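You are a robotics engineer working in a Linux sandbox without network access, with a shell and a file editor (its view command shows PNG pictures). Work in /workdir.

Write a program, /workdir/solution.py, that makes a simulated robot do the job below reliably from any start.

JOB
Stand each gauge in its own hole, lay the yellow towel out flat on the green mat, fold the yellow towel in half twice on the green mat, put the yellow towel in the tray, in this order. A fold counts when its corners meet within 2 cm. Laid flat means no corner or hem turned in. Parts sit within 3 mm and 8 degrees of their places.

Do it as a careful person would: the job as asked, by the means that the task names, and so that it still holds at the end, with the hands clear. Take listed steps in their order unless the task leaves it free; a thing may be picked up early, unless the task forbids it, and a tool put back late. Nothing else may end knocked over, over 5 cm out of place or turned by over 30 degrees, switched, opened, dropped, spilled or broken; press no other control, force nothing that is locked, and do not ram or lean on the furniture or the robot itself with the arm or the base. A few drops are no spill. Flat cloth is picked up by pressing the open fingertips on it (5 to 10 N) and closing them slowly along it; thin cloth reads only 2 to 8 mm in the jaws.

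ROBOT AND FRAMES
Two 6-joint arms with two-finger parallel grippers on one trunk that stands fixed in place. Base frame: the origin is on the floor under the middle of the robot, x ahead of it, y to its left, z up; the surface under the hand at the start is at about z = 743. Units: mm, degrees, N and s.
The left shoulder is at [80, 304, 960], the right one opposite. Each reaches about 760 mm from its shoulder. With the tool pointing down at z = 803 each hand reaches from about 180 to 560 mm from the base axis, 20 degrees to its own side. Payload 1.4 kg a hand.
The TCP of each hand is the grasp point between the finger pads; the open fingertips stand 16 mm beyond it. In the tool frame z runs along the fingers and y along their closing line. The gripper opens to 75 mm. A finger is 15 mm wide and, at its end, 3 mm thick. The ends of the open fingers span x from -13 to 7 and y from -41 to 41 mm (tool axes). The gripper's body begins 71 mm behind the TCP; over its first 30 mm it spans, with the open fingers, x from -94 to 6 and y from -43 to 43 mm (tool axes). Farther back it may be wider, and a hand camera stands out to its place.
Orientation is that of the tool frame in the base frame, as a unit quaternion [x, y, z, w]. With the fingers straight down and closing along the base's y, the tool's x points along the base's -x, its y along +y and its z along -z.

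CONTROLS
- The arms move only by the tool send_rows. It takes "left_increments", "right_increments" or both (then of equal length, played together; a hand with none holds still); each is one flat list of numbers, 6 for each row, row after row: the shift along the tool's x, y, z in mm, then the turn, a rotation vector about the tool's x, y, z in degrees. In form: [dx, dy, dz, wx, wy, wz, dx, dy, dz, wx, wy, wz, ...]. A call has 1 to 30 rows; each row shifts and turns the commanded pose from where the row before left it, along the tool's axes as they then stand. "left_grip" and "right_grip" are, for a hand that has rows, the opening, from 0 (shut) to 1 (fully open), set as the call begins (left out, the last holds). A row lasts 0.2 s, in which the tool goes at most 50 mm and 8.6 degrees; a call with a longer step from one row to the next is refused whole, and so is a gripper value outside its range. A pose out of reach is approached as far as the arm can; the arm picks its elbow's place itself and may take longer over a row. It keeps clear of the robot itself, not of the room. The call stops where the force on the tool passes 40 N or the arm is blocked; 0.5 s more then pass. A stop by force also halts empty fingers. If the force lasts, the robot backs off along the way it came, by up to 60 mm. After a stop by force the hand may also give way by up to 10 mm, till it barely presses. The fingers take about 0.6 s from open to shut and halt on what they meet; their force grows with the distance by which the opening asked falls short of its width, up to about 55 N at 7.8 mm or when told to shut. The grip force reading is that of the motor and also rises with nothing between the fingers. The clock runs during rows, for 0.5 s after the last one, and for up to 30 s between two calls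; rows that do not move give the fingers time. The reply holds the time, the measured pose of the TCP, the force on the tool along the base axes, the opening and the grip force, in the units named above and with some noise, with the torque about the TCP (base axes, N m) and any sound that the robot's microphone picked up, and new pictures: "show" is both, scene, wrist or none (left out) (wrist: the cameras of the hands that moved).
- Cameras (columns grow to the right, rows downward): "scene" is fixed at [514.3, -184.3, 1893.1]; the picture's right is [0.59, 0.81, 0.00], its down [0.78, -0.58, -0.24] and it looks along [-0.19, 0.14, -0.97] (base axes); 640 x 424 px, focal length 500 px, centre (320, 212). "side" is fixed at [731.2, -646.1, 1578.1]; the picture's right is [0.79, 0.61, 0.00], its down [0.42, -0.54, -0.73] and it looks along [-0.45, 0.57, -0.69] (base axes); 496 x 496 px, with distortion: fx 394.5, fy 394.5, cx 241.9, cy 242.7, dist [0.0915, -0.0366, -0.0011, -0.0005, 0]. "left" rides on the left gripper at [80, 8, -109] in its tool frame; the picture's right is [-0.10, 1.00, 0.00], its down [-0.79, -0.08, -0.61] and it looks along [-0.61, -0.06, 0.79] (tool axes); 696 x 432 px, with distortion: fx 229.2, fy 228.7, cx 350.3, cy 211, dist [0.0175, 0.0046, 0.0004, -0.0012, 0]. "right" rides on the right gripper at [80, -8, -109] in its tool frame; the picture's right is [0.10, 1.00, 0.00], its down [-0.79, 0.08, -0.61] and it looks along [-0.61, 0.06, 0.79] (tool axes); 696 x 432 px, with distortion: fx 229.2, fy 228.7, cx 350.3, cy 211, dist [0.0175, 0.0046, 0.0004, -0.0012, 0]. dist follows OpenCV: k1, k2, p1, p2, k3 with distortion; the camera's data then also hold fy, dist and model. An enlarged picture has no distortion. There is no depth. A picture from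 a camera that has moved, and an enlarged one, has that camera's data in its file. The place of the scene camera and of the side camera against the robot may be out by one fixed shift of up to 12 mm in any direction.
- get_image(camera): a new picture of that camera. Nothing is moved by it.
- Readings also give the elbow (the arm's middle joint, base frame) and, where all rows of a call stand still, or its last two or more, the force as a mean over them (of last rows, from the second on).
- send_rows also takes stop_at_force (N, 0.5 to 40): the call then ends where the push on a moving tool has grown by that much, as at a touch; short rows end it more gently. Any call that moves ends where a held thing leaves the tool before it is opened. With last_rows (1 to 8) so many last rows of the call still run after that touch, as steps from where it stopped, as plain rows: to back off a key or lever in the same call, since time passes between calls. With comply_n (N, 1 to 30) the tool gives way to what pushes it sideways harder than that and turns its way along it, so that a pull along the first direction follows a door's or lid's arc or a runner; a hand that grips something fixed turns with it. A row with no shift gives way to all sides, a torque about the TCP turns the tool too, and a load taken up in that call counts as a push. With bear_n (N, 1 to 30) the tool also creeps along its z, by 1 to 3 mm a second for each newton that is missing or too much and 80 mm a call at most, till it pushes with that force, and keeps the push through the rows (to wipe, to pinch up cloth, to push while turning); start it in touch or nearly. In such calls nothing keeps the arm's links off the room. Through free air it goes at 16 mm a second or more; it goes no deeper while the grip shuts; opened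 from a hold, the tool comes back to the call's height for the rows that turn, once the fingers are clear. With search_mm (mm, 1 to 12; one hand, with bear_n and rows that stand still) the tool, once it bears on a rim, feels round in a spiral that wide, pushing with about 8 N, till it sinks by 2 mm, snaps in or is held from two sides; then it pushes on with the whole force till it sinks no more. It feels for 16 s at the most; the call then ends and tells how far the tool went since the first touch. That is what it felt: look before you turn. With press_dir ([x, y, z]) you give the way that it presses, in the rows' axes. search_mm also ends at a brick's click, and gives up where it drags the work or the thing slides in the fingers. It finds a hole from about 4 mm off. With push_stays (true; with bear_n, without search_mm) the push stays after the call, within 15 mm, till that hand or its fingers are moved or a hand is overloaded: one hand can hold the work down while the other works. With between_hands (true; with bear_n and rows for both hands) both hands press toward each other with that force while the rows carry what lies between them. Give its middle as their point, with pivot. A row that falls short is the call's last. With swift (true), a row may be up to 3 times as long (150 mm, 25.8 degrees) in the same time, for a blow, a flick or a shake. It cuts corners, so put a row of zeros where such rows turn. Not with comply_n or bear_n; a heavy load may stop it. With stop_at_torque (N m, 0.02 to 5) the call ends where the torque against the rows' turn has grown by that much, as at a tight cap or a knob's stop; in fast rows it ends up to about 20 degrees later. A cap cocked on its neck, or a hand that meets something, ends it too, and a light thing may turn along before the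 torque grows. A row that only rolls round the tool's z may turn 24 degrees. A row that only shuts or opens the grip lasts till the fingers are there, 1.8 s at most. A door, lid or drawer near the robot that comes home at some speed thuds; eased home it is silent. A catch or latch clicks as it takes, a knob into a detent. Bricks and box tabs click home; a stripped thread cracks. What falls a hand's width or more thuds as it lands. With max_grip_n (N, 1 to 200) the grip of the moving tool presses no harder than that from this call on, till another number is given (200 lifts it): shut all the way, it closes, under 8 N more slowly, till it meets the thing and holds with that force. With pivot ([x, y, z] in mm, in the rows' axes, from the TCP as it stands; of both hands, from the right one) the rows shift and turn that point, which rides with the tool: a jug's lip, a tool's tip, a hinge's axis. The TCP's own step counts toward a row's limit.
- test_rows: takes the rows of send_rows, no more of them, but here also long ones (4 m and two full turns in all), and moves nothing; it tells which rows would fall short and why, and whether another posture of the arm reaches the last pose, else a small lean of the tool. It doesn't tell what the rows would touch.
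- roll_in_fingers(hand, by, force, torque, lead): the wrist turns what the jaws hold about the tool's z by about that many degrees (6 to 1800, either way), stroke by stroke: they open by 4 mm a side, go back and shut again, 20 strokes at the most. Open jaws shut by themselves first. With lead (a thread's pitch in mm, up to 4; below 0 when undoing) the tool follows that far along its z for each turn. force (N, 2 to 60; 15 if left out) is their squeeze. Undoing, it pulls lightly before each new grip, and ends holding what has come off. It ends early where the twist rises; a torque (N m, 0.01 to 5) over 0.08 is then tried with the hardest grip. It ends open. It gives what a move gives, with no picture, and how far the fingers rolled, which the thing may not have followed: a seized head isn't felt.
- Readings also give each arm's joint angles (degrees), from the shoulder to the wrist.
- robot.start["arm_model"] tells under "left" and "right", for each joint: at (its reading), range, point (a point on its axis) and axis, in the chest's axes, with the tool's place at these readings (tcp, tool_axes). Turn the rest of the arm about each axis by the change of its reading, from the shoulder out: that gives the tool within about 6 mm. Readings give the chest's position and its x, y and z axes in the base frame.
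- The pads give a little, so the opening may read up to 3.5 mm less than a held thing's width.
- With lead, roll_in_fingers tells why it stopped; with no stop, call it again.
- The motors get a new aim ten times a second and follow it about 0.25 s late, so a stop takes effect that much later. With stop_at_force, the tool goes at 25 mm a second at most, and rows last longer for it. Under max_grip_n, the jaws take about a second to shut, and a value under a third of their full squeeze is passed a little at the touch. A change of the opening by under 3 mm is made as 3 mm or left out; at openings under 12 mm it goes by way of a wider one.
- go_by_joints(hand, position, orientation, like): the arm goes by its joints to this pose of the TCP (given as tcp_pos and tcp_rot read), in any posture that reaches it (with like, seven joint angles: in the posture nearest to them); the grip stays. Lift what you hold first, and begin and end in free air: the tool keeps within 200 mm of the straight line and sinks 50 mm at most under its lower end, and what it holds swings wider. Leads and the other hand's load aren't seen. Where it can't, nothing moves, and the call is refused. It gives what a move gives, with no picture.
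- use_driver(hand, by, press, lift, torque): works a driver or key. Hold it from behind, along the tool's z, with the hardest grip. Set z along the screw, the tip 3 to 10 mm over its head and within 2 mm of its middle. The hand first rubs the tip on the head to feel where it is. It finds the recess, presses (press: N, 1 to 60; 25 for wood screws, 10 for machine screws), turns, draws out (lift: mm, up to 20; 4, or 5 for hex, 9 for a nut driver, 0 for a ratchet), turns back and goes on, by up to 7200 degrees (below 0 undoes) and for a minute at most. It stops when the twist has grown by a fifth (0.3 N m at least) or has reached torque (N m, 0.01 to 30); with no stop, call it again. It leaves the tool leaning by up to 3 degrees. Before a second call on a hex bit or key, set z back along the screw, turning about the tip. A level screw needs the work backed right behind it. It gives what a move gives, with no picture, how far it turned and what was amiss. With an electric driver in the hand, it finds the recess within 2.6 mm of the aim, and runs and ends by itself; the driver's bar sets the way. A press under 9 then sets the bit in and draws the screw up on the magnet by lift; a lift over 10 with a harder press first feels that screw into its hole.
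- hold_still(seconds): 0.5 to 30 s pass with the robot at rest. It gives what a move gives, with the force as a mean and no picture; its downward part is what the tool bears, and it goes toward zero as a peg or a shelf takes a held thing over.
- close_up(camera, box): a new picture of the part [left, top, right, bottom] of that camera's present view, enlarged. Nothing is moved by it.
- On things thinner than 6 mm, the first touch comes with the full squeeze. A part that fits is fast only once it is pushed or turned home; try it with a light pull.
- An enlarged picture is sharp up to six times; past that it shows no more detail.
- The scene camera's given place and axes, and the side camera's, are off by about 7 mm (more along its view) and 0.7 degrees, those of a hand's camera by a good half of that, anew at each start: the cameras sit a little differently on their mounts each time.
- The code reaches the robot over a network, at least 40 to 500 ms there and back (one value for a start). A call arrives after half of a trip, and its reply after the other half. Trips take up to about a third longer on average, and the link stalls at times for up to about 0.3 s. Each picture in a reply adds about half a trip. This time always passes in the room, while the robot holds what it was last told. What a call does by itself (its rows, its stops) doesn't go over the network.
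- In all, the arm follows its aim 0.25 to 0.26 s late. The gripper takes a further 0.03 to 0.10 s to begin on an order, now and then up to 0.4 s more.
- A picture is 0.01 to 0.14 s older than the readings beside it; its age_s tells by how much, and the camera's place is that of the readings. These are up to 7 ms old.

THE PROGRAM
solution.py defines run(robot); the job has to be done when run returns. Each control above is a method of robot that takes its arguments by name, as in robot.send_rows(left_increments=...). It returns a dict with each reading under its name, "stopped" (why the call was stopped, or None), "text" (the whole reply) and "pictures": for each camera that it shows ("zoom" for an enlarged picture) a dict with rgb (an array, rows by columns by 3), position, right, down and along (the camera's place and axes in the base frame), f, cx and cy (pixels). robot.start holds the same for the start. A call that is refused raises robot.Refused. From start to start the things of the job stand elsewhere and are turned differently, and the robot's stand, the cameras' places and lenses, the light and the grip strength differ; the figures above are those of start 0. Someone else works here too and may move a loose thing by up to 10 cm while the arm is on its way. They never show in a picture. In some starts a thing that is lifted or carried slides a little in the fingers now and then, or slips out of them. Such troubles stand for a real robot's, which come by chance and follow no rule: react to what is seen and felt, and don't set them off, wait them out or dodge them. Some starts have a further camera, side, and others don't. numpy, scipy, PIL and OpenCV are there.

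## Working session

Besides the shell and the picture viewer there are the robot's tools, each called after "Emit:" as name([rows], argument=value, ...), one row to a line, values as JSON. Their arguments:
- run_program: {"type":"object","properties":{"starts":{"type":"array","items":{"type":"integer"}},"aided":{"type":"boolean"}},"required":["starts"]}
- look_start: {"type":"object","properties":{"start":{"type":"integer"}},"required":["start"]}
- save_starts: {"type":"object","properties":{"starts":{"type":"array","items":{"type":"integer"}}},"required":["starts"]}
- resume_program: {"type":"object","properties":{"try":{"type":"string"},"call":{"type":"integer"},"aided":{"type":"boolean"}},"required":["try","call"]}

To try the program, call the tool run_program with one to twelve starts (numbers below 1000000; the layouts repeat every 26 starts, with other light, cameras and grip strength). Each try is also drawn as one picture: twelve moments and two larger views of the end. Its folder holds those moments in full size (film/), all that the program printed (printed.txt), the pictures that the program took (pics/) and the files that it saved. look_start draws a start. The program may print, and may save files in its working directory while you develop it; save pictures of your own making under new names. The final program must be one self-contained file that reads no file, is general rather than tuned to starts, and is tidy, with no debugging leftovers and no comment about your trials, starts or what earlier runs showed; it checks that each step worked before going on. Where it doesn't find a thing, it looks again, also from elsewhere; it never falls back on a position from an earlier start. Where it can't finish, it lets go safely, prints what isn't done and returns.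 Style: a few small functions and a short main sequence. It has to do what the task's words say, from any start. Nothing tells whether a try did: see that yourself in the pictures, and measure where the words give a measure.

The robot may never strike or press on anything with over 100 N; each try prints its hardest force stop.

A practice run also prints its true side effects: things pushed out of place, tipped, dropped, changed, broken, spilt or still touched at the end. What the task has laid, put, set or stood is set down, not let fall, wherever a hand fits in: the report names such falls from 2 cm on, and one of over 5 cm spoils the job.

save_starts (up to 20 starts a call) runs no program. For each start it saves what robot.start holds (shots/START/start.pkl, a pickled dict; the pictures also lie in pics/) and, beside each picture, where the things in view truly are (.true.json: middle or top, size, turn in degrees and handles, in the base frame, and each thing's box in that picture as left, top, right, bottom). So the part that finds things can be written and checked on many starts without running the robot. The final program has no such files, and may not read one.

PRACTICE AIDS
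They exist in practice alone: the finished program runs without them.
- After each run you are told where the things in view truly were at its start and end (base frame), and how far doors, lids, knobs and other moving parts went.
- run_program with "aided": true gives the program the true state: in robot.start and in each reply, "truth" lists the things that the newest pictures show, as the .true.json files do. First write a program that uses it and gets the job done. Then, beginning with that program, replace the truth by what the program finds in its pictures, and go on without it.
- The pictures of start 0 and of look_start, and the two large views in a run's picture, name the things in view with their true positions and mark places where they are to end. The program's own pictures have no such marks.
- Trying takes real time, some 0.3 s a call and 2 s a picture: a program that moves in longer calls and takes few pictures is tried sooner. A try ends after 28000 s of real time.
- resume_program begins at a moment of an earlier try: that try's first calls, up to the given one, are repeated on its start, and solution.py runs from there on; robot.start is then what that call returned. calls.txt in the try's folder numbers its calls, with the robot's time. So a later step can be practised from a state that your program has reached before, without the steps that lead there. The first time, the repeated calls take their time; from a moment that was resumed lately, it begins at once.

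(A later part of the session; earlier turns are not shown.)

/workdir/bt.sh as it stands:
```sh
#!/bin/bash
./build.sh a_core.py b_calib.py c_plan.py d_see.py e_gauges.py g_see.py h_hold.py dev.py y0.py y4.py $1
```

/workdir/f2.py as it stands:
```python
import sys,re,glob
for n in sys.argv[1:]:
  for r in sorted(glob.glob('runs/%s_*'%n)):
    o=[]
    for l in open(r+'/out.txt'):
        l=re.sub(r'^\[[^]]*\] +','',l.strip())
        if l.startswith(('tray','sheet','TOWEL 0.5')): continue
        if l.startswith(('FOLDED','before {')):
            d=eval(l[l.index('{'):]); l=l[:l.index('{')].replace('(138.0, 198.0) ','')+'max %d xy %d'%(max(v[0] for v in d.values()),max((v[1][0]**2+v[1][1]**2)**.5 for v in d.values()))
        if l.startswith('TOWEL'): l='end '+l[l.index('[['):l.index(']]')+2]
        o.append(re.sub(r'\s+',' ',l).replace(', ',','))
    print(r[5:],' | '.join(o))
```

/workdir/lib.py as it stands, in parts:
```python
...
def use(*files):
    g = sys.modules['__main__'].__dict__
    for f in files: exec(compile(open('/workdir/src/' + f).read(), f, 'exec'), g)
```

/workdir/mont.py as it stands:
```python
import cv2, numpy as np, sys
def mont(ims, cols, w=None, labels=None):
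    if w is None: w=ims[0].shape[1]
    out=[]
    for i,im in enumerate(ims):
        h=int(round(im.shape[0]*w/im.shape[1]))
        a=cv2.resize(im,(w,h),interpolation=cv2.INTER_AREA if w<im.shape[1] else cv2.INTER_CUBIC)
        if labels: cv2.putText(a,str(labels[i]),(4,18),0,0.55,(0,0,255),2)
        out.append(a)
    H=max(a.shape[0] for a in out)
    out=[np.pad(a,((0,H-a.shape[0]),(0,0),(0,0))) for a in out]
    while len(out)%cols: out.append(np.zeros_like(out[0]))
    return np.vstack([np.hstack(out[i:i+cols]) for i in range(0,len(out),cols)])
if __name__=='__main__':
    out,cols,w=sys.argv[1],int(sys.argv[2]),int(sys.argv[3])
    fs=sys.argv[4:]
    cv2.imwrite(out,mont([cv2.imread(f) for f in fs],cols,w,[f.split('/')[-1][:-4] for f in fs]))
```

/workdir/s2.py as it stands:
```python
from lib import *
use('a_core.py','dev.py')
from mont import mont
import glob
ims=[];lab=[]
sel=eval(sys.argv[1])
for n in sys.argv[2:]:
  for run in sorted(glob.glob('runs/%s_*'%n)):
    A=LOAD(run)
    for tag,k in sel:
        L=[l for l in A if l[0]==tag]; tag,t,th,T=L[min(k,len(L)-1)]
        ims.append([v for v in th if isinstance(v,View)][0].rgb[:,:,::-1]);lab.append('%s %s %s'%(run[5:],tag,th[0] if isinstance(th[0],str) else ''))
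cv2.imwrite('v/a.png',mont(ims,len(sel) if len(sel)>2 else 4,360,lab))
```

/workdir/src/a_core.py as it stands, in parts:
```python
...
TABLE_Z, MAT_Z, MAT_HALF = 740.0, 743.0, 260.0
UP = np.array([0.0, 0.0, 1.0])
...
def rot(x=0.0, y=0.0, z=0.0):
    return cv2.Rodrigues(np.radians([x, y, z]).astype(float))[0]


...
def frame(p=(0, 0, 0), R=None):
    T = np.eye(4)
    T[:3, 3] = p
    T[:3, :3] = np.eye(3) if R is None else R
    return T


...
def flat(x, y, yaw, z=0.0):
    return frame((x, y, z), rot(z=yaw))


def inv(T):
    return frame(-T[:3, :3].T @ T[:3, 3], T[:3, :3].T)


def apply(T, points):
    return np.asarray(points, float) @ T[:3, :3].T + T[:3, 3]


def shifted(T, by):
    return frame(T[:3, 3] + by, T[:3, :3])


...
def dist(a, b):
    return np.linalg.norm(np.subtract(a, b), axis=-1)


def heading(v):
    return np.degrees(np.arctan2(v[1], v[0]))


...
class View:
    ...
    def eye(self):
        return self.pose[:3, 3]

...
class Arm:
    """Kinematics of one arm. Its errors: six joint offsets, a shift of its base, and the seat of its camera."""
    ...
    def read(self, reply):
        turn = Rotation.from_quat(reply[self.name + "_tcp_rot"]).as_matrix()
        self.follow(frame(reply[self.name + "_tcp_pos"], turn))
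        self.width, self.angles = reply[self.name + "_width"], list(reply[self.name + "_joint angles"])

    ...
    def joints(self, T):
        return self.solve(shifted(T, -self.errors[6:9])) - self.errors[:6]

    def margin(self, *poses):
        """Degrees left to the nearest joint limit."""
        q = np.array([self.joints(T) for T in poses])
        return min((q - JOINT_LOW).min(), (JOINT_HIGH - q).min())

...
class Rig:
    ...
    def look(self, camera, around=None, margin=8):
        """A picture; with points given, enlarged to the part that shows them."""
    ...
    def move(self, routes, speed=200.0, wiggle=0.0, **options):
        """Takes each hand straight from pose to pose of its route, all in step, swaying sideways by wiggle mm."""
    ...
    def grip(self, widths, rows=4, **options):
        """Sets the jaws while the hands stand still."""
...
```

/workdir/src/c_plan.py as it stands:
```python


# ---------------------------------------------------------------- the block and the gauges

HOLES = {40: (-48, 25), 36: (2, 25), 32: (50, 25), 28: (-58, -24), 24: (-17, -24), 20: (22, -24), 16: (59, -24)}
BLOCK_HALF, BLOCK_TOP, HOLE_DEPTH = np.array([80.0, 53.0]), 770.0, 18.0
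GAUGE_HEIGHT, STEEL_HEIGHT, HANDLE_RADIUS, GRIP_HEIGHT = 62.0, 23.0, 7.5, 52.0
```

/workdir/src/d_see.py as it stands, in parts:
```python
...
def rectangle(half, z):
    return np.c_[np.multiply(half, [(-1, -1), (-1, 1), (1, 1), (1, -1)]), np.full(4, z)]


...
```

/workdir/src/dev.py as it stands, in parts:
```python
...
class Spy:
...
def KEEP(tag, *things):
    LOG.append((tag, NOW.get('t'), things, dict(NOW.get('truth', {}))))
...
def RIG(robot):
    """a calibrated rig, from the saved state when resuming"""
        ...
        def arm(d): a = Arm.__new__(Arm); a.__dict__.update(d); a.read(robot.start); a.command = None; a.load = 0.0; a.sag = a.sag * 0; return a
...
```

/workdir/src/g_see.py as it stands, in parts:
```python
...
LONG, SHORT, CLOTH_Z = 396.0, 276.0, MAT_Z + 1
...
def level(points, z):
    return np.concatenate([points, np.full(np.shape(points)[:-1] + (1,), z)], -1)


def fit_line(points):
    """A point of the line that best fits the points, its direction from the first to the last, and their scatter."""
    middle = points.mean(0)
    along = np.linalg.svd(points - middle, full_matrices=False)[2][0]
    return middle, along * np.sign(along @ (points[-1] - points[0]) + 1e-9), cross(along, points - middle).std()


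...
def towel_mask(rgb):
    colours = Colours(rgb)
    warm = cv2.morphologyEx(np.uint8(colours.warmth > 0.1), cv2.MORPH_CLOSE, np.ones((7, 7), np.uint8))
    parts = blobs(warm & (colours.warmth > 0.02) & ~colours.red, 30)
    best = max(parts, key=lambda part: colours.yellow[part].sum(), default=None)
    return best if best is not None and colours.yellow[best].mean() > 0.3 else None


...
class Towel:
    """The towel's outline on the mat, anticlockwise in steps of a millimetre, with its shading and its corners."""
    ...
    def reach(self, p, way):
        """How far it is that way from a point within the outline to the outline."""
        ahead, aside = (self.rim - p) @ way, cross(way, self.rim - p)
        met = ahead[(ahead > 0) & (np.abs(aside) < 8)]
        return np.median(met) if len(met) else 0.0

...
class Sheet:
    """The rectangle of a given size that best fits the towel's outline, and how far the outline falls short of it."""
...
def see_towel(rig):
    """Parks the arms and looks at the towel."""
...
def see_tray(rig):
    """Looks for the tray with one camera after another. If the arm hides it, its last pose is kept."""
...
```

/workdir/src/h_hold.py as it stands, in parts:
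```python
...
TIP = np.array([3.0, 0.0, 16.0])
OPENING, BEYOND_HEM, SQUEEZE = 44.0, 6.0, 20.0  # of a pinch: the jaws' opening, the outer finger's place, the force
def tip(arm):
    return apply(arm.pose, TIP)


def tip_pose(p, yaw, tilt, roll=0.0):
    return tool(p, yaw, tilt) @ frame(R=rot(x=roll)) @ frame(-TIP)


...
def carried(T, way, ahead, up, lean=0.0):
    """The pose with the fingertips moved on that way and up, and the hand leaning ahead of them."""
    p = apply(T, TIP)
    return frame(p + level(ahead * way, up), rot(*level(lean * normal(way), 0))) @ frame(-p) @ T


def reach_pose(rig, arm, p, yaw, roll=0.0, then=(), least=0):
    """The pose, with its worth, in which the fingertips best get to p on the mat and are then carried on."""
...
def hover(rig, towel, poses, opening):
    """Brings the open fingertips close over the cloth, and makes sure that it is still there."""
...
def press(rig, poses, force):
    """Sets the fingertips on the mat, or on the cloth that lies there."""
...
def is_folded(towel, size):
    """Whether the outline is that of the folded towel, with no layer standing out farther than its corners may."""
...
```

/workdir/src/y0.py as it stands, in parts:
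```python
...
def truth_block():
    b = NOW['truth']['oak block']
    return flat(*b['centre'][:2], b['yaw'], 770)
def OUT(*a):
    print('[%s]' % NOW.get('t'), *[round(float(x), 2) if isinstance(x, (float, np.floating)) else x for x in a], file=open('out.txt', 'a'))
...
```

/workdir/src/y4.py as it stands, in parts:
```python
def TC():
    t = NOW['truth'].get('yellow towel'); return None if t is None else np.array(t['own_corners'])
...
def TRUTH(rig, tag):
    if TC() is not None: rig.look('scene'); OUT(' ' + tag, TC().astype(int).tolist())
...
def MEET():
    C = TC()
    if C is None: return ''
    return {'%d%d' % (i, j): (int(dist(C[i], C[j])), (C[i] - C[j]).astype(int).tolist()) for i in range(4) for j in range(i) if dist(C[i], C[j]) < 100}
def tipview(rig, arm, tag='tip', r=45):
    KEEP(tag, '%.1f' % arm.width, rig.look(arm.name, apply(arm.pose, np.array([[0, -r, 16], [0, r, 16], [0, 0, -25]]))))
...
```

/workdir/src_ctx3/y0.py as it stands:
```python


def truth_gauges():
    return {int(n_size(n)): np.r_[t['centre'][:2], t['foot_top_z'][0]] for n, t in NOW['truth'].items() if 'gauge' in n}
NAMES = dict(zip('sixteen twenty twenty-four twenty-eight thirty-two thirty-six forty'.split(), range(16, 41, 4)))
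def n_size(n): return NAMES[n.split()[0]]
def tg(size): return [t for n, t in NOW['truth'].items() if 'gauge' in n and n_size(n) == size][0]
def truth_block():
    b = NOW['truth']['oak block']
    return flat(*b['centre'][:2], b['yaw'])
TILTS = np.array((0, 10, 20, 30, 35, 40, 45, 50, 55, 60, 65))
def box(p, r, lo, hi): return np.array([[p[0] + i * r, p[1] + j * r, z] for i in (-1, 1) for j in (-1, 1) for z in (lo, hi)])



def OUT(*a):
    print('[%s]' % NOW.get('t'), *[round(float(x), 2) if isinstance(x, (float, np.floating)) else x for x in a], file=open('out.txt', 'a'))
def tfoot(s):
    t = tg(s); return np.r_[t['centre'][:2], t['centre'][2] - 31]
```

View /workdir/v/a.png

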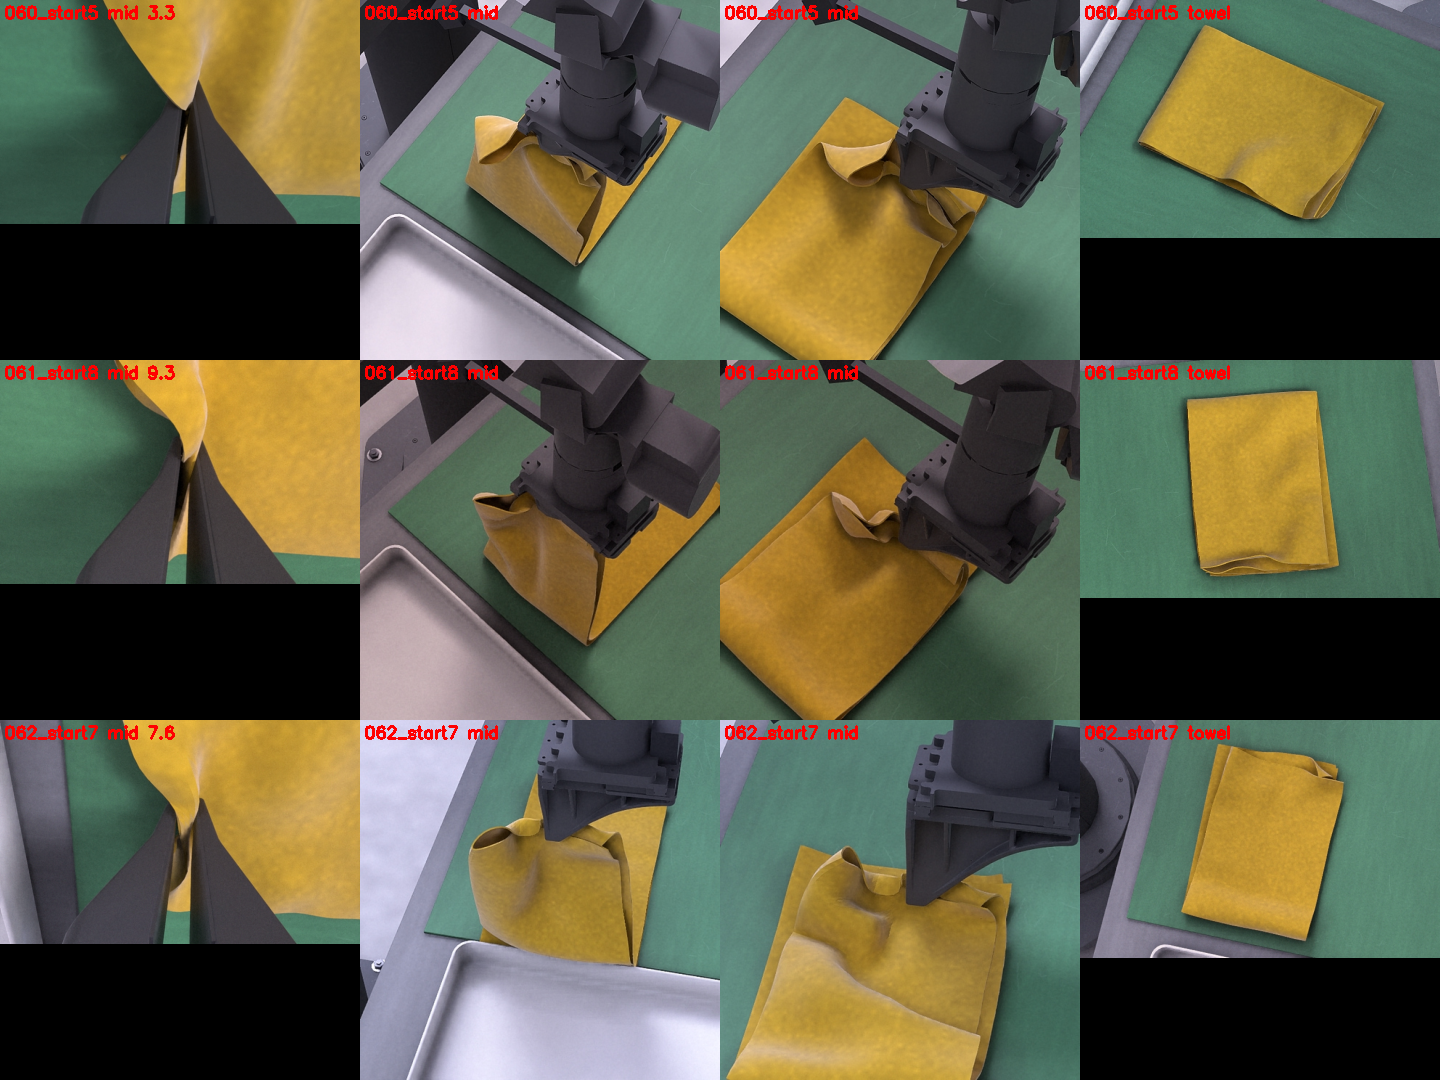

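```bash
cd /workdir; cat > src/z15.py <<'E'

def POP():
    L = open('/workdir/queue.txt').read().splitlines(); open('/workdir/queue.txt', 'w').write('\n'.join(L[1:]))
    OUT('PARAMS', L[0]); return eval('dict(%s)' % L[0])
def snap(rig, arm, tag, side=0):
    TRUTH(rig, tag); OUT('   w', arm.width, tip(arm))
    if side: KEEP('mid', rig.look('side' if 'side' in rig.fixed else 'scene', tip(arm) + np.array([(a, b, c) for a in (-80, 80) for b in (-80, 80) for c in (-side, 20)])))

def see_corner(rig, arm, guess):
    """The pose of the strip's far corner on its open side, as the hand's camera sees it near the guess."""
    view = rig.look(arm.name, apply(guess, rectangle((70, 100), CLOTH_Z) - (0, 30, 0)))
    mask = towel_mask(view.rgb); KEEP('corner', view)
    if mask is not None:
        towel = Towel(arm.name, view, mask)
        for corner in sorted(towel.corners, key=lambda corner: dist(corner.at, guess[:2, 3]))[:1]:
            _, along, scatter = fit_line(np.roll(towel.rim, -corner.index, axis=0)[-90:-20])
            at = corner.at + (view.eye[:2] - corner.at) * 6 / (view.eye[2] - CLOTH_Z)
            OUT('corner', at - guess[:2, 3], heading(along) - 90, at)
            if dist(at, guess[:2, 3]) < 70 and along @ guess[:2, 1] > 0.94:
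                return flat(*at, heading(along) - 90)
    return guess

def main(robot):
    P = POP(); rig = RIG(robot); rig.block = truth_block(); rig.tray = None
    see_tray(rig); towel = see_towel(rig); arm = rig.right
    sheet = Sheet(towel, (SHORT / 2, LONG)); OUT('before', MEET())
    opening, beyond, lean, side = P.get('opening', 50), P.get('beyond', 10), P.get("lean", 55), P.get('side', 62)
    taken = opening - beyond
    out, way = sheet.axes
    p = sheet.middle - (LONG / 2 - 25) * way
    p = p + (towel.reach(p, out) - side) * out
    p = p - (towel.reach(p, -way) - taken) * way
    flap, short = LONG / 2 - taken, P.get('short', 15)
    course = [(-flap - 10, flap - 15, 10), (-flap + 25, flap - 25 - short, 25), (-45 - short, 45, lean - 15), (-15 - short, 25, lean), (P.get('extra', 3), P.get('low', 12), lean)]
    gap = P.get('gap', 30); s, c = gap / 2 * np.sin(np.radians(lean)), gap / 2 * np.cos(np.radians(lean))
    leave = [(course[-1][0] - c, course[-1][1] + s, lean), (course[-1][0] + 25, course[-1][1] + s, lean), (course[-1][0] + 50, course[-1][1] + s + 10, lean - 15), (course[-1][0] + 55, 90, 10)]
    options = []
    for far in rig.mat[1] + np.arange(-45, 100, 20):
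        end = far - taken - p[1]
        worth, T = reach_pose(rig, arm, p, heading(way) - 90, -3.0, then=[(way, end + ahead, up, l) for ahead, up, l in course + leave])
        options.append((worth + far / 100, end, T, far))
    worth, end, T, far = max(options, key=first)
    OUT('plan', worth, int(np.degrees(np.arccos(-T[2, 2]))), far, rig.mat[1])
    U = carried(T, way, -opening / 2, 0)
    hover(rig, towel, {arm: U}, opening); press(rig, {arm: U}, P.get('force', 7.0)); off = tip(arm) - apply(U, TIP)
    rig.move({arm: [carried(T, way, P.get('lead', 6), -2)]}, P.get('speed', 40), pressing=True, grips={arm: 0}, max_grip_n=SQUEEZE, rest=5)
    arm.load = 0
    corner = flat(*(p + (end + taken + off[:2] @ way) * way + (side - off[:2] @ out) * out), sheet.yaw)
    hand = inv(corner) @ carried(T, way, end, 0)
    def route(steps): return [carried(corner @ hand, corner[:2, 1], *step) for step in steps]
    rig.move({arm: [shifted(T, 12 * UP)] + route([(taken - 318, 150, 0), course[0]])}, 100)
    corner = see_corner(rig, arm, corner)
    rig.move({arm: route(course[1:3])}, 80)
    corner = see_corner(rig, arm, corner)
    rig.move({arm: route(course[3:])}, 60); snap(rig, arm, 'laid', 20)
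    rig.move({arm: route(leave[:1])}, 60, grips={arm: gap}, rest=3); snap(rig, arm, 'open', 20)
    rig.move({arm: route(leave[1:])}, 60, rest=0)
    is_folded(see_towel(rig), (SHORT / 2, LONG / 2))
E
./bt.sh z15.py; printf 'lean=55\nlean=55\nlean=55\n' > queue.txt; for s in 2 3 4 11 12; do echo $s; grep -n "fold 1" runs/054_start$s/out.txt; done
```

```text
2
52:[169 323s] DONE fold 1
106:[305 620s] DONE fold 1
3
57:[208 461s] DONE fold 1
4
67:[248 488s] DONE fold 1
11
38:[132 286s] DONE fold 1
12
36:[132 244s] DONE fold 1
```

Emit:
resume_program(try="054_start5", call=90, aided=true)

```text
start 5: the program ran to its end; ended at 236 s after 28 calls; force stops 0; side effects: none; picture: runs/072_start5/film.png
truly, at the start (base frame, mm): oak block middle [611.0, 345.0, 755.0], turned 42.0 degrees; sixteen millimetre gauge middle [448.0, 433.0, 771.0], turned -42.0 degrees; twenty millimetre gauge middle [328.0, 221.0, 771.0], turned 70.0 degrees; twenty-four millimetre gauge middle [300.0, 270.0, 771.0], turned -142.0 degrees; twenty-eight millimetre gauge middle [396.0, 407.0, 771.0], turned -97.0 degrees; thirty-two millimetre gauge middle [401.0, 265.0, 771.0], turned -100.0 degrees; thirty-six millimetre gauge middle [371.0, 339.0, 771.0], turned 86.0 degrees; forty millimetre gauge middle [374.0, 499.0, 771.0], turned -69.0 degrees; yellow towel middle [331.0, -192.0, 763.0], its own corners [[317.0, -240.0, 744.0], [427.0, -219.0, 773.0], [438.0, -172.0, 744.0], [235.0, -97.0, 743.0]], 27% lying open; green mat top [505.0, -50.0, 743.0], turned -90.0 degrees; tray top [420.0, -435.0, 744.0], turned -90.0 degrees; tray middle [420.0, -435.0, 755.0], turned -90.0 degrees
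truly, at the end (base frame, mm): oak block middle [611.0, 345.0, 755.0], turned 42.0 degrees; sixteen millimetre gauge middle [448.0, 433.0, 771.0], turned -42.0 degrees; twenty millimetre gauge middle [328.0, 221.0, 771.0], turned 70.0 degrees; twenty-four millimetre gauge middle [300.0, 270.0, 771.0], turned -142.0 degrees; twenty-eight millimetre gauge middle [396.0, 407.0, 771.0], turned -97.0 degrees; thirty-two millimetre gauge middle [401.0, 265.0, 771.0], turned -100.0 degrees; thirty-six millimetre gauge middle [371.0, 339.0, 771.0], turned 86.0 degrees; forty millimetre gauge middle [374.0, 499.0, 771.0], turned -69.0 degrees; yellow towel middle [411.0, -209.0, 751.0], its own corners [[486.0, -221.0, 744.0], [444.0, -105.0, 757.0], [465.0, -108.0, 752.0], [460.0, -104.0, 753.0]], 27% lying open; green mat top [505.0, -50.0, 743.0], turned -90.0 degrees; tray top [420.0, -435.0, 744.0], turned -90.0 degrees; tray middle [420.0, -435.0, 755.0], turned -90.0 degrees
real 102 cpu 1
```

Emit:
resume_program(try="054_start8", call=102, aided=true)

```text
start 8: the program ran to its end; ended at 248 s after 28 calls; force stops 0; side effects: none; picture: runs/073_start8/film.png
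truly, at the start (base frame, mm): oak block middle [532.0, 297.0, 755.0], turned -72.0 degrees; sixteen millimetre gauge middle [416.0, 358.0, 771.0], turned -154.0 degrees; twenty millimetre gauge middle [356.0, 326.0, 771.0], turned -8.0 degrees; twenty-four millimetre gauge middle [359.0, 259.0, 771.0], turned -20.0 degrees; twenty-eight millimetre gauge middle [295.0, 363.0, 771.0], turned 137.0 degrees; thirty-two millimetre gauge middle [416.0, 302.0, 771.0], turned 71.0 degrees; thirty-six millimetre gauge middle [380.0, 416.0, 771.0], turned 33.0 degrees; forty millimetre gauge middle [601.0, 451.0, 771.0], turned -25.0 degrees; yellow towel middle [364.0, -148.0, 764.0], its own corners [[345.0, -200.0, 744.0], [413.0, -244.0, 757.0], [444.0, -191.0, 744.0], [337.0, 3.0, 744.0]], 27% lying open; green mat top [505.0, -50.0, 743.0], turned -90.0 degrees; tray top [420.0, -435.0, 744.0], turned -90.0 degrees
truly, at the end (base frame, mm): oak block middle [532.0, 297.0, 755.0], turned -72.0 degrees; sixteen millimetre gauge middle [416.0, 358.0, 771.0], turned -154.0 degrees; twenty millimetre gauge middle [356.0, 326.0, 771.0], turned -8.0 degrees; twenty-four millimetre gauge middle [359.0, 259.0, 771.0], turned -20.0 degrees; twenty-eight millimetre gauge middle [295.0, 363.0, 771.0], turned 137.0 degrees; thirty-two millimetre gauge middle [416.0, 302.0, 771.0], turned 71.0 degrees; thirty-six millimetre gauge middle [380.0, 416.0, 771.0], turned 33.0 degrees; forty millimetre gauge middle [601.0, 451.0, 771.0], turned -25.0 degrees; yellow towel middle [421.0, -208.0, 747.0], its own corners [[482.0, -121.0, 757.0], [478.0, -119.0, 758.0], [479.0, -114.0, 749.0], [475.0, -111.0, 749.0]], 27% lying open; green mat top [505.0, -50.0, 743.0], turned -90.0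 degrees; tray top [420.0, -435.0, 744.0], turned -90.0 degrees; tray middle [420.0, -435.0, 755.0], turned -90.0 degrees
real 95 cpu 1
```

Emit:
resume_program(try="054_start7", call=121, aided=true)

```text
start 7: the program ran to its end; ended at 276 s after 28 calls; force stops 0; side effects: none; picture: runs/074_start7/film.png
truly, at the start (base frame, mm): oak block middle [613.0, 405.0, 755.0], turned 13.0 degrees; sixteen millimetre gauge middle [356.0, 399.0, 771.0], turned 4.0 degrees; twenty millimetre gauge middle [457.0, 529.0, 771.0], turned -146.0 degrees; twenty-four millimetre gauge middle [474.0, 462.0, 771.0], turned 29.0 degrees; twenty-eight millimetre gauge middle [400.0, 371.0, 771.0], turned 151.0 degrees; thirty-two millimetre gauge middle [360.0, 500.0, 771.0], turned -91.0 degrees; thirty-six millimetre gauge middle [525.0, 589.0, 771.0], turned 156.0 degrees; forty millimetre gauge middle [330.0, 564.0, 771.0], turned -46.0 degrees; yellow towel middle [376.0, -97.0, 762.0], its own corners [[378.0, -144.0, 744.0], [473.0, -140.0, 744.0], [461.0, -54.0, 744.0], [324.0, 23.0, 744.0]], 31% lying open; green mat top [555.0, 50.0, 743.0], turned -90.0 degrees; tray top [470.0, -335.0, 744.0], turned -90.0 degrees
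truly, at the end (base frame, mm): oak block middle [613.0, 405.0, 755.0], turned 13.0 degrees; sixteen millimetre gauge middle [356.0, 399.0, 771.0], turned 4.0 degrees; twenty millimetre gauge middle [457.0, 529.0, 771.0], turned -146.0 degrees; twenty-four millimetre gauge middle [474.0, 462.0, 771.0], turned 29.0 degrees; twenty-eight millimetre gauge middle [400.0, 371.0, 771.0], turned 151.0 degrees; thirty-two millimetre gauge middle [360.0, 500.0, 771.0], turned -91.0 degrees; thirty-six millimetre gauge middle [525.0, 589.0, 771.0], turned 156.0 degrees; forty millimetre gauge middle [330.0, 564.0, 771.0], turned -46.0 degrees; yellow towel middle [395.0, -100.0, 749.0], its own corners [[460.0, -15.0, 761.0], [462.0, -12.0, 763.0], [452.0, -12.0, 746.0], [450.0, -10.0, 745.0]], 26% lying open; green mat top [555.0, 50.0, 743.0], turned -90.0 degrees; tray top [470.0, -335.0, 744.0], turned -90.0 degrees; tray middle [470.0, -335.0, 755.0], turned -90.0 degrees
real 109 cpu 1
```

```bash
cd /workdir; python3 f2.py 072 073 074 | cut -c1-900; python3 s2.py "[('mid',0),('mid',1),('towel',-1)]" 072 073 074
```

```text
072_start5 PARAMS lean=55 | before max 4 xy 4 | plan 2.55 25 -95.1 -50.1 | corner [-4.5 -7. ] 3.06 [ 463. -104.1] | corner [2.3 4.2] 1.32 [465.2 -99.8] | laid [[486,-222,744],[431,-120,776],[465,-108,752],[460,-104,753]] | w 2.6 [ 399.9 -135.7 755.5] | open [[485,-221,744],[440,-115,763],[465,-108,752],[460,-104,753]] | w 29.7 [ 402.9 -145. 766.9] | end [[486,-221,744],[444,-105,757],[465,-108,752],[460,-104,753]] | FOLDED [ 6.6 0.6 3.4 17.8] max 21 xy 21
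073_start8 PARAMS lean=55 | before max 7 xy 7 | plan 2.98 20 -95.21 -50.21 | corner [ 12.3 -17.6] 2.49 [ 480.8 -113.4] | corner [1.7 3.4] 1.97 [ 482.4 -110. ] | laid [[479,-155,762],[476,-153,764],[478,-115,755],[475,-113,751]] | w 4.3 [ 421.6 -147.6 754.8] | open [[481,-126,766],[478,-125,768],[478,-115,754],[475,-113,751]] | w 30.4 [ 422.1 -158. 765.4] | end [[482,-121,757],[478,-119,758],[479,-114,749],[475,-111,749]] | FOLDED [3.5 3.9 4.5 2.8] max 14 xy 12
074_start7 PARAMS lean=55 | before max 4 xy 4 | plan 2.06 40 5.6 50.6 | corner [-10.3 -15. ] 0.26 [457.7 -8.2] | corner [9.1 4.7] -5.28 [466.8 -3.5] | laid [[450,-33,777],[454,-19,770],[452,-12,750],[449,-11,750]] | w 3.6 [400.1 -33.2 756.1] | open [[456,-17,764],[459,-15,766],[452,-12,748],[450,-10,748]] | w 29.7 [400.7 -42.6 766.8] | end [[460,-15,761],[462,-12,763],[452,-12,746],[450,-10,745]] | FOLDED [ 2.4 7.2 5.6 -3.7] max 21 xy 12
```

View /workdir/v/a.png

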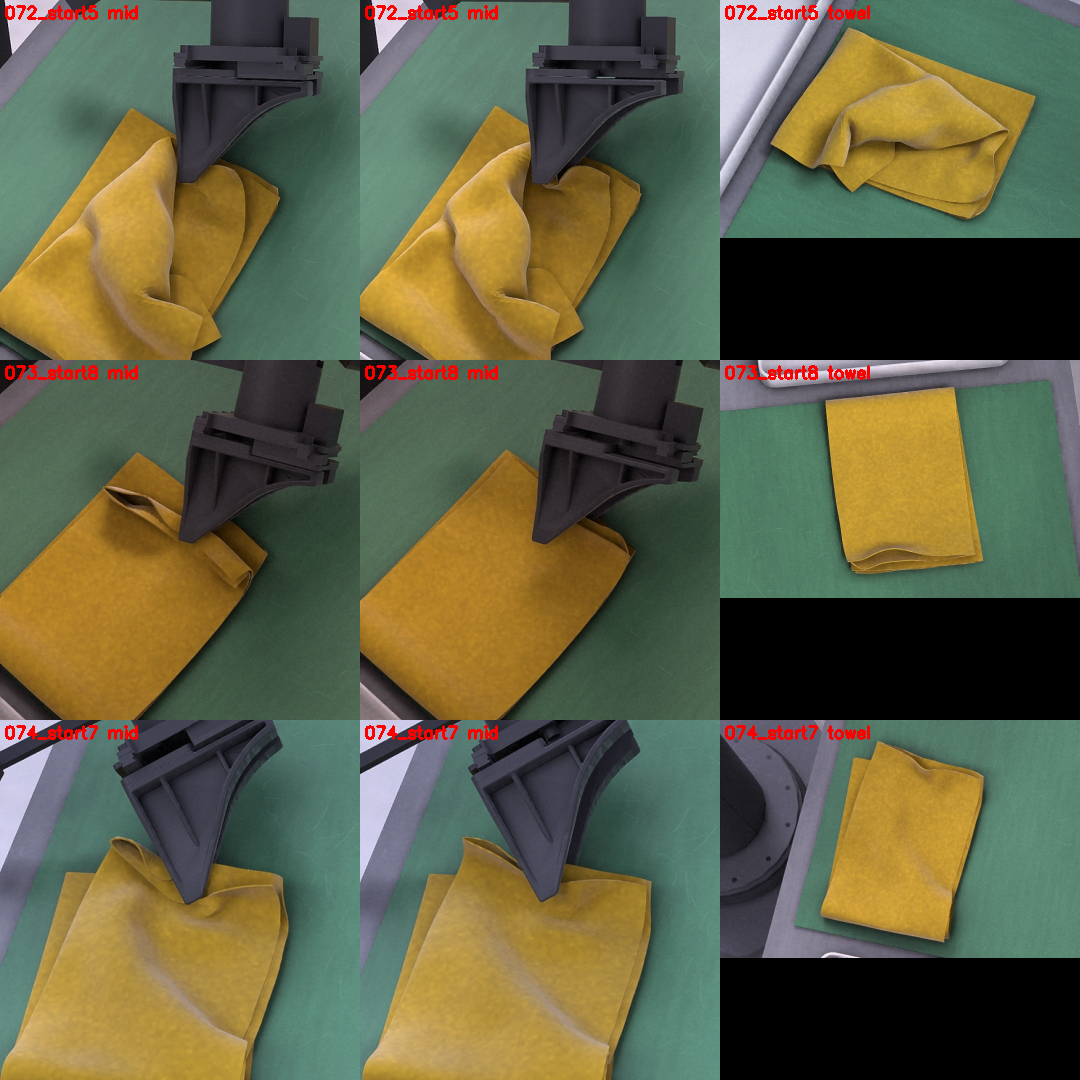

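```bash
cd /workdir; cat lib.py | head -30; cat > t70.py <<'E'
from lib import *
use('a_core.py','b_calib.py','c_plan.py','d_see.py','e_gauges.py','g_see.py','h_hold.py','dev.py')
import pickle
st=pickle.load(open('shots/5/start.pkl','rb'))
arm=Arm('right',st)
way=np.array([0,1.])
for x in (370,400,430):
  for y in (-230,-180,-130,-80,-30):
    row_=[]
    for roll in (0,15,30):
      best=None
      for lean in range(0,75,5):
        T=tip_pose((x,y,MAT_Z),0,0)
        U=carried(T,way,0,12,lean); p=apply(U,TIP); U=frame(p,rot(y=-roll))@frame(-p)@U
        if arm.margin(U,shifted(U,(0,25,10)))>2: best=lean
      row_.append(best)
    U=carried(tip_pose((x,y,MAT_Z),0,0),way,0,12,55)
    print(x,y,row_,arm.joints(U).astype(int))
E
python3 t70.py
```

```text
import sys, glob, pickle, json
def use(*files):
    g = sys.modules['__main__'].__dict__
    for f in files: exec(compile(open('/workdir/src/' + f).read(), f, 'exec'), g)
370 -230 [55, 60, 60] [ 31  65  74  76 -44 -46]
370 -180 [45, 50, 55] [ 37  73  58  88 -40 -52]
370 -130 [35, 45, 50] [ 41  88  28 107 -37 -57]
370 -80 [25, 35, 40] [ 45  95 -12 116 -34 -60]
370 -30 [15, 30, 35] [ 49  94 -45 118 -32 -63]
400 -230 [50, 55, 60] [ 29  70  63  81 -45 -44]
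400 -180 [40, 50, 55] [ 34  80  42  95 -42 -50]
400 -130 [30, 40, 45] [ 39  94   0 113 -39 -55]
400 -80 [20, 35, 40] [ 43  94 -29 115 -36 -58]
400 -30 [10, 25, 35] [ 47  94 -61 117 -33 -62]
430 -230 [45, 55, 60] [ 27  77  47  87 -46 -42]
430 -180 [35, 45, 55] [ 32  94   8 109 -43 -48]
430 -130 [25, 40, 45] [ 37  94 -17 112 -40 -53]
430 -80 [15, 30, 40] [ 41  94 -47 115 -37 -57]
430 -30 [5, 20, 30] [ 45  94 -80 117 -35 -60]
```

```bash
cd /workdir; cat > src/z16.py <<'E'

def POP():
    L = open('/workdir/queue.txt').read().splitlines(); open('/workdir/queue.txt', 'w').write('\n'.join(L[1:]))
    return eval(L[0])
V = dict(base={}, roll=dict(roll=3, roll2=9), hard=dict(roll=6, roll2=6, force=12), wide=dict(opening=66), slow=dict(steps=3, roll=3, roll2=7), lowr=dict(roll=6, roll2=10, force=7), on=dict(beyond=-3, opening=44))
def trial(rig, arm, name):
    P = V[name]
    towel = see_towel(rig); sheet = Sheet(towel, (SHORT / 2, LONG))
    opening, beyond, side = P.get('opening', 50), P.get('beyond', 10), 62
    taken = opening - beyond
    out, way = sheet.axes; way = -arm.side * way
    p = sheet.middle - (LONG / 2 - 25) * way
    p = p + (towel.reach(p, out) - side) * out
    p = p - (towel.reach(p, -way) - taken) * way
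    C = TC(); ks = np.argsort(dist(C[:, :2], p))[:2]; ks = ks[np.argsort(ks)]
    before = (C[ks, :2] - p) @ way, C[ks, 2]
    T = tip_pose(level(p, MAT_Z), heading(out), 0)
    U = carried(T, way, -opening / 2, 0, -P.get('roll', 3))
    hover(rig, None, {arm: U}, opening); press(rig, {arm: U}, P.get('force', 7.0))
    n = P.get('steps', 1)
    for k in range(1, n + 1):
        t = k / n
        rig.move({arm: [carried(T, way, 6 - opening / 2 * (1 - t), -2, -(1 - t) * P.get('roll', 3) - t * P.get('roll2', 3))]}, 40, pressing=True, grips={arm: opening * (1 - t)}, max_grip_n=SQUEEZE, rest=5 if k == n else 1)
    arm.load = 0; w = arm.width; tipview(rig, arm, 'mid', 60)
    rig.move({arm: [shifted(T, 12 * UP), carried(T, way, 10, 100)]}, 100); rig.look('scene')
    OUT('TRIAL', arm.name, name, 'before', *before, 'w', w, arm.width, 'z', TC()[ks, 2])
    rig.move({arm: [carried(T, way, -40, 40, -10), carried(T, way, -65, 10, -30)]}, 100)
    rig.grip({arm: 30}, 2); rig.move({arm: [carried(T, way, -100, 20, -30), carried(T, way, -110, 90, 0)]}, 100, rest=0)
def main(robot):
    names = POP(); rig = RIG(robot); rig.block = truth_block(); rig.tray = None
    see_tray(rig)
    for k, name in enumerate(names):
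        trial(rig, rig.arms[(k + 1) % 2], name)
E
./bt.sh z16.py; cat > queue.txt <<'E'
'roll roll base base hard hard wide wide'.split()
'hard hard wide wide roll roll base base'.split()
'wide wide slow slow lowr lowr roll roll'.split()
E
```

```text
(no output)
```

Emit:
resume_program(try="054_start5", call=90, aided=true)

```text
start 5: the program ran to its end; ended at 432 s after 131 calls; force stops 0; side effects: none; picture: runs/075_start5/film.png
truly, at the start (base frame, mm): oak block middle [611.0, 345.0, 755.0], turned 42.0 degrees; sixteen millimetre gauge middle [448.0, 433.0, 771.0], turned -42.0 degrees; twenty millimetre gauge middle [328.0, 221.0, 771.0], turned 70.0 degrees; twenty-four millimetre gauge middle [300.0, 270.0, 771.0], turned -142.0 degrees; twenty-eight millimetre gauge middle [396.0, 407.0, 771.0], turned -97.0 degrees; thirty-two millimetre gauge middle [401.0, 265.0, 771.0], turned -100.0 degrees; thirty-six millimetre gauge middle [371.0, 339.0, 771.0], turned 86.0 degrees; forty millimetre gauge middle [374.0, 499.0, 771.0], turned -69.0 degrees; yellow towel middle [331.0, -192.0, 763.0], its own corners [[317.0, -240.0, 744.0], [427.0, -219.0, 773.0], [438.0, -172.0, 744.0], [235.0, -97.0, 743.0]], 27% lying open; green mat top [505.0, -50.0, 743.0], turned -90.0 degrees; tray top [420.0, -435.0, 744.0], turned -90.0 degrees; tray middle [420.0, -435.0, 755.0], turned -90.0 degrees
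truly, at the end (base frame, mm): oak block middle [611.0, 345.0, 755.0], turned 42.0 degrees; sixteen millimetre gauge middle [448.0, 433.0, 771.0], turned -42.0 degrees; twenty millimetre gauge middle [328.0, 221.0, 771.0], turned 70.0 degrees; twenty-four millimetre gauge middle [300.0, 270.0, 771.0], turned -142.0 degrees; twenty-eight millimetre gauge middle [396.0, 407.0, 771.0], turned -97.0 degrees; thirty-two millimetre gauge middle [401.0, 265.0, 771.0], turned -100.0 degrees; thirty-six millimetre gauge middle [371.0, 339.0, 771.0], turned 86.0 degrees; forty millimetre gauge middle [374.0, 499.0, 771.0], turned -69.0 degrees; yellow towel middle [417.0, -14.0, 747.0], its own corners [[480.0, -210.0, 744.0], [487.0, -205.0, 744.0], [471.0, 171.0, 745.0], [458.0, 165.0, 744.0]], 49% lying open; green mat top [505.0, -50.0, 743.0], turned -90.0 degrees; tray top [420.0, -435.0, 744.0], turned -90.0 degrees; tray middle [420.0, -435.0, 755.0], turned -90.0 degrees
real 431 cpu 2
```

Emit:
resume_program(try="054_start8", call=102, aided=true)

```text
start 8: the program ran to its end; ended at 429 s after 131 calls; force stops 0; side effects: none; picture: runs/076_start8/film.png
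truly, at the start (base frame, mm): oak block middle [532.0, 297.0, 755.0], turned -72.0 degrees; sixteen millimetre gauge middle [416.0, 358.0, 771.0], turned -154.0 degrees; twenty millimetre gauge middle [356.0, 326.0, 771.0], turned -8.0 degrees; twenty-four millimetre gauge middle [359.0, 259.0, 771.0], turned -20.0 degrees; twenty-eight millimetre gauge middle [295.0, 363.0, 771.0], turned 137.0 degrees; thirty-two millimetre gauge middle [416.0, 302.0, 771.0], turned 71.0 degrees; thirty-six millimetre gauge middle [380.0, 416.0, 771.0], turned 33.0 degrees; forty millimetre gauge middle [601.0, 451.0, 771.0], turned -25.0 degrees; yellow towel middle [364.0, -148.0, 764.0], its own corners [[345.0, -200.0, 744.0], [413.0, -244.0, 757.0], [444.0, -191.0, 744.0], [337.0, 3.0, 744.0]], 27% lying open; green mat top [505.0, -50.0, 743.0], turned -90.0 degrees; tray top [420.0, -435.0, 744.0], turned -90.0 degrees
truly, at the end (base frame, mm): oak block middle [532.0, 297.0, 755.0], turned -72.0 degrees; sixteen millimetre gauge middle [416.0, 358.0, 771.0], turned -154.0 degrees; twenty millimetre gauge middle [356.0, 326.0, 771.0], turned -8.0 degrees; twenty-four millimetre gauge middle [359.0, 259.0, 771.0], turned -20.0 degrees; twenty-eight millimetre gauge middle [295.0, 363.0, 771.0], turned 137.0 degrees; thirty-two millimetre gauge middle [416.0, 302.0, 771.0], turned 71.0 degrees; thirty-six millimetre gauge middle [380.0, 416.0, 771.0], turned 33.0 degrees; forty millimetre gauge middle [601.0, 451.0, 771.0], turned -25.0 degrees; yellow towel middle [423.0, -24.0, 746.0], its own corners [[531.0, -194.0, 744.0], [492.0, -215.0, 746.0], [464.0, 165.0, 756.0], [439.0, 184.0, 744.0]], 52% lying open; green mat top [505.0, -50.0, 743.0], turned -90.0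 degrees; tray top [420.0, -435.0, 744.0], turned -90.0 degrees; tray middle [420.0, -435.0, 755.0], turned -90.0 degrees
real 365 cpu 2
```

Emit:
resume_program(try="054_start7", call=121, aided=true)

```text
start 7: the program ran to its end; ended at 473 s after 135 calls; force stops 0; side effects: pg tray was pushed out of place; picture: runs/077_start7/film.png
truly, at the start (base frame, mm): oak block middle [613.0, 405.0, 755.0], turned 13.0 degrees; sixteen millimetre gauge middle [356.0, 399.0, 771.0], turned 4.0 degrees; twenty millimetre gauge middle [457.0, 529.0, 771.0], turned -146.0 degrees; twenty-four millimetre gauge middle [474.0, 462.0, 771.0], turned 29.0 degrees; twenty-eight millimetre gauge middle [400.0, 371.0, 771.0], turned 151.0 degrees; thirty-two millimetre gauge middle [360.0, 500.0, 771.0], turned -91.0 degrees; thirty-six millimetre gauge middle [525.0, 589.0, 771.0], turned 156.0 degrees; forty millimetre gauge middle [330.0, 564.0, 771.0], turned -46.0 degrees; yellow towel middle [376.0, -97.0, 762.0], its own corners [[378.0, -144.0, 744.0], [473.0, -140.0, 744.0], [461.0, -54.0, 744.0], [324.0, 23.0, 744.0]], 31% lying open; green mat top [555.0, 50.0, 743.0], turned -90.0 degrees; tray top [470.0, -335.0, 744.0], turned -90.0 degrees
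truly, at the end (base frame, mm): oak block middle [613.0, 405.0, 755.0], turned 13.0 degrees; sixteen millimetre gauge middle [356.0, 399.0, 771.0], turned 4.0 degrees; twenty millimetre gauge middle [457.0, 529.0, 771.0], turned -146.0 degrees; twenty-four millimetre gauge middle [474.0, 462.0, 771.0], turned 29.0 degrees; twenty-eight millimetre gauge middle [400.0, 371.0, 771.0], turned 151.0 degrees; thirty-two millimetre gauge middle [360.0, 500.0, 771.0], turned -91.0 degrees; thirty-six millimetre gauge middle [525.0, 589.0, 771.0], turned 156.0 degrees; forty millimetre gauge middle [330.0, 564.0, 771.0], turned -46.0 degrees; yellow towel middle [417.0, 7.0, 747.0], its own corners [[523.0, -168.0, 744.0], [464.0, -194.0, 744.0], [478.0, 190.0, 744.0], [439.0, 212.0, 761.0]], 53% lying open; green mat top [555.0, 50.0, 743.0], turned -90.0 degrees; tray top [479.0, -389.0, 744.0], turned -85.0 degrees; tray middle [479.0, -389.0, 755.0], turned -85.0 degrees
real 371 cpu 2
```

```bash
cd /workdir; grep -h TRIAL runs/07[567]_*/out.txt | cut -d']' -f2- ; python3 s2.py "[('mid',k) for k in range(8)]" 075 076 077; python3 -c "
import cv2;a=cv2.imread('v/a.png');cv2.imwrite('v/a.png',cv2.resize(a,None,fx=.55,fy=.55,interpolation=cv2.INTER_AREA))"
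```

```text
 TRIAL right roll before [-33.4 -35.4] [744. 745.] w 4.0 2.6 z [848. 845.]
 TRIAL left roll before [-32.9 -36. ] [753. 753.] w 5.1 5.5 z [858. 854.]
 TRIAL right base before [-35.  -35.1] [744. 744.] w 3.3 3.3 z [856. 852.]
 TRIAL left base before [-37.3 -41.4] [751. 751.] w 5.1 5.5 z [857. 854.]
 TRIAL right hard before [-37.3 -37.4] [744. 744.] w 2.6 2.6 z [857. 863.]
 TRIAL left hard before [-34.7 -38.6] [750. 750.] w 2.4 2.6 z [862. 822.]
 TRIAL right wide before [-57.1 -43.1] [744. 744.] w 13.4 12.5 z [852. 851.]
 TRIAL left wide before [-56.3 -43.3] [757. 753.] w 9.7 4.0 z [851. 850.]
 TRIAL right hard before [-37.8 -30.7] [744. 746.] w 2.2 2.2 z [744. 858.]
 TRIAL left hard before [-20.8 -32.2] [752. 755.] w 4.7 3.1 z [875. 860.]
 TRIAL right wide before [-38.7 -51.1] [744. 744.] w 10.8 4.7 z [844. 842.]
 TRIAL left wide before [-33.3 -58.8] [752. 746.] w 16.7 3.1 z [867. 851.]
 TRIAL right roll before [-26.  -35.3] [744. 745.] w 18.0 2.8 z [811. 849.]
 TRIAL left roll before [-16.8 -42.5] [748. 744.] w 14.6 3.1 z [856. 842.]
 TRIAL right base before [-20.5 -33.7] [744. 746.] w 12.7 4.0 z [805. 849.]
 TRIAL left base before [-20.1 -44.2] [753. 744.] w 9.3 3.1 z [855. 843.]
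 TRIAL right wide before [-47.7 -51.8] [744. 744.] w 8.3 3.6 z [843. 844.]
 TRIAL left wide before [-48.9 -52. ] [754. 753.] w 11.8 5.5 z [851. 850.]
 TRIAL right slow before [-38.7 -40.4] [744. 745.] w 12.3 12.5 z [744. 842.]
 TRIAL left slow before [-22.1 -36.5] [747. 754.] w 3.2 2.9 z [866. 852.]
 TRIAL right lowr before [-23.2 -39.8] [744. 744.] w 2.9 2.7 z [744. 837.]
 TRIAL left lowr before [ -7.5 -41.1] [744. 753.] w 2.4 2.5 z [820. 857.]
 TRIAL right roll before [-16.7 -50.1] [744. 744.] w 2.9 3.4 z [820. 835.]
 TRIAL left roll before [ -2.8 -36.5] [744. 763.] w 2.9 2.9 z [844. 866.]
```

```bash
cd /workdir; for s in 5 8 7 2 3 4 11 12 0 9; do echo -n "$s: "; grep -B1 "DONE fold 1" runs/054_start$s/out.txt | sed -E 's/\(138.0, 396.0\)//' | cut -c1-150 | tr '\n' ' '; echo; done; sed -i "s/P.get('opening', 50)/P.get('opening', 66)/; s/P.get(\"lean\", 55)/P.get('lean', 50)/; s/P.get('gap', 30)/P.get('gap', 40)/" src/z15.py; ./bt.sh z15.py; printf '\n\n\n\n\n\n' > queue.txt
```

```text
5: [92 187s] FOLDED  [-0.2  1.1  4.9  4.2] {'10': (2, [1, -2, 1]), '32': (4, [-4, 2, 0])} [92 187s] DONE fold 1 -- [238 502s] FOLDED  [1.3 1.7 5.4 2.5] {'10': (14, [-1, -10, -11]), '32': (15, [-4, -10, 11])} [238 502s] DONE fold 1 
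8: [104 205s] FOLDED  [1.4 1.  4.6 2.6] {'10': (7, [-3, 7, 2]), '32': (4, [-2, 2, -4])} [104 205s] DONE fold 1 
7: [123 228s] FOLDED  [1.5 1.8 5.6 6.6] {'10': (4, [2, -4, 0]), '32': (4, [-4, 1, -1])} [123 228s] DONE fold 1 
2: [169 323s] FOLDED  [1.7 2.4 7.6 4.2] {'10': (4, [4, 2, 0]), '32': (14, [-12, -4, -6])} [169 323s] DONE fold 1 -- [305 620s] FOLDED  [-0.3 -1.4  6.2  1.7] {'10': (26, [-8, -15, 20]), '32': (17, [0, -2, -17])} [305 620s] DONE fold 1 
3: [208 461s] FOLDED  [0.1 1.  5.1 3.2] {'10': (2, [-1, -2, 0]), '32': (3, [-3, 2, 0])} [208 461s] DONE fold 1 
4: [248 488s] FOLDED  [ 0.6 -0.1  5.5 -1.1] {'10': (13, [-5, 2, -12]), '32': (3, [2, 3, 0])} [248 488s] DONE fold 1 
11: [132 286s] FOLDED  [1.  1.9 4.3 3.7] {'10': (7, [1, -2, -7]), '32': (9, [1, 9, 0])} [132 286s] DONE fold 1 
12: [132 244s] FOLDED  [0.1 0.5 4.2 3.4] {'10': (28, [-16, 0, 23]), '32': (5, [-5, 2, -1])} [132 244s] DONE fold 1 
0: [165 317s] FOLDED  [-1.3  2.1  4.3  2.1] {'10': (23, [-17, -16, 1]), '32': (6, [2, 6, -1])} [165 317s] DONE fold 1 
9: [218 515s] FOLDED  [0.9 3.  4.4 3.9] {'10': (9, [0, 1, -9]), '32': (23, [-14, -16, 11])} [218 515s] DONE fold 1 
```

Emit:
resume_program(try="054_start5", call=90, aided=true)

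```text
start 5: the program ran to its end; ended at 235 s after 28 calls; force stops 0; side effects: none; picture: runs/078_start5/film.png
truly, at the start (base frame, mm): oak block middle [611.0, 345.0, 755.0], turned 42.0 degrees; sixteen millimetre gauge middle [448.0, 433.0, 771.0], turned -42.0 degrees; twenty millimetre gauge middle [328.0, 221.0, 771.0], turned 70.0 degrees; twenty-four millimetre gauge middle [300.0, 270.0, 771.0], turned -142.0 degrees; twenty-eight millimetre gauge middle [396.0, 407.0, 771.0], turned -97.0 degrees; thirty-two millimetre gauge middle [401.0, 265.0, 771.0], turned -100.0 degrees; thirty-six millimetre gauge middle [371.0, 339.0, 771.0], turned 86.0 degrees; forty millimetre gauge middle [374.0, 499.0, 771.0], turned -69.0 degrees; yellow towel middle [331.0, -192.0, 763.0], its own corners [[317.0, -240.0, 744.0], [427.0, -219.0, 773.0], [438.0, -172.0, 744.0], [235.0, -97.0, 743.0]], 27% lying open; green mat top [505.0, -50.0, 743.0], turned -90.0 degrees; tray top [420.0, -435.0, 744.0], turned -90.0 degrees; tray middle [420.0, -435.0, 755.0], turned -90.0 degrees
truly, at the end (base frame, mm): oak block middle [611.0, 345.0, 755.0], turned 42.0 degrees; sixteen millimetre gauge middle [448.0, 433.0, 771.0], turned -42.0 degrees; twenty millimetre gauge middle [328.0, 221.0, 771.0], turned 70.0 degrees; twenty-four millimetre gauge middle [300.0, 270.0, 771.0], turned -142.0 degrees; twenty-eight millimetre gauge middle [396.0, 407.0, 771.0], turned -97.0 degrees; thirty-two millimetre gauge middle [401.0, 265.0, 771.0], turned -100.0 degrees; thirty-six millimetre gauge middle [371.0, 339.0, 771.0], turned 86.0 degrees; forty millimetre gauge middle [374.0, 499.0, 771.0], turned -69.0 degrees; yellow towel middle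 [409.0, -202.0, 750.0], its own corners [[455.0, -299.0, 765.0], [442.0, -132.0, 766.0], [470.0, -98.0, 744.0], [436.0, -66.0, 754.0]], 31% lying open; green mat top [505.0, -50.0, 743.0], turned -90.0 degrees; tray top [420.0, -435.0, 744.0], turned -90.0 degrees; tray middle [420.0, -435.0, 755.0], turned -90.0 degrees
real 88 cpu 1
```

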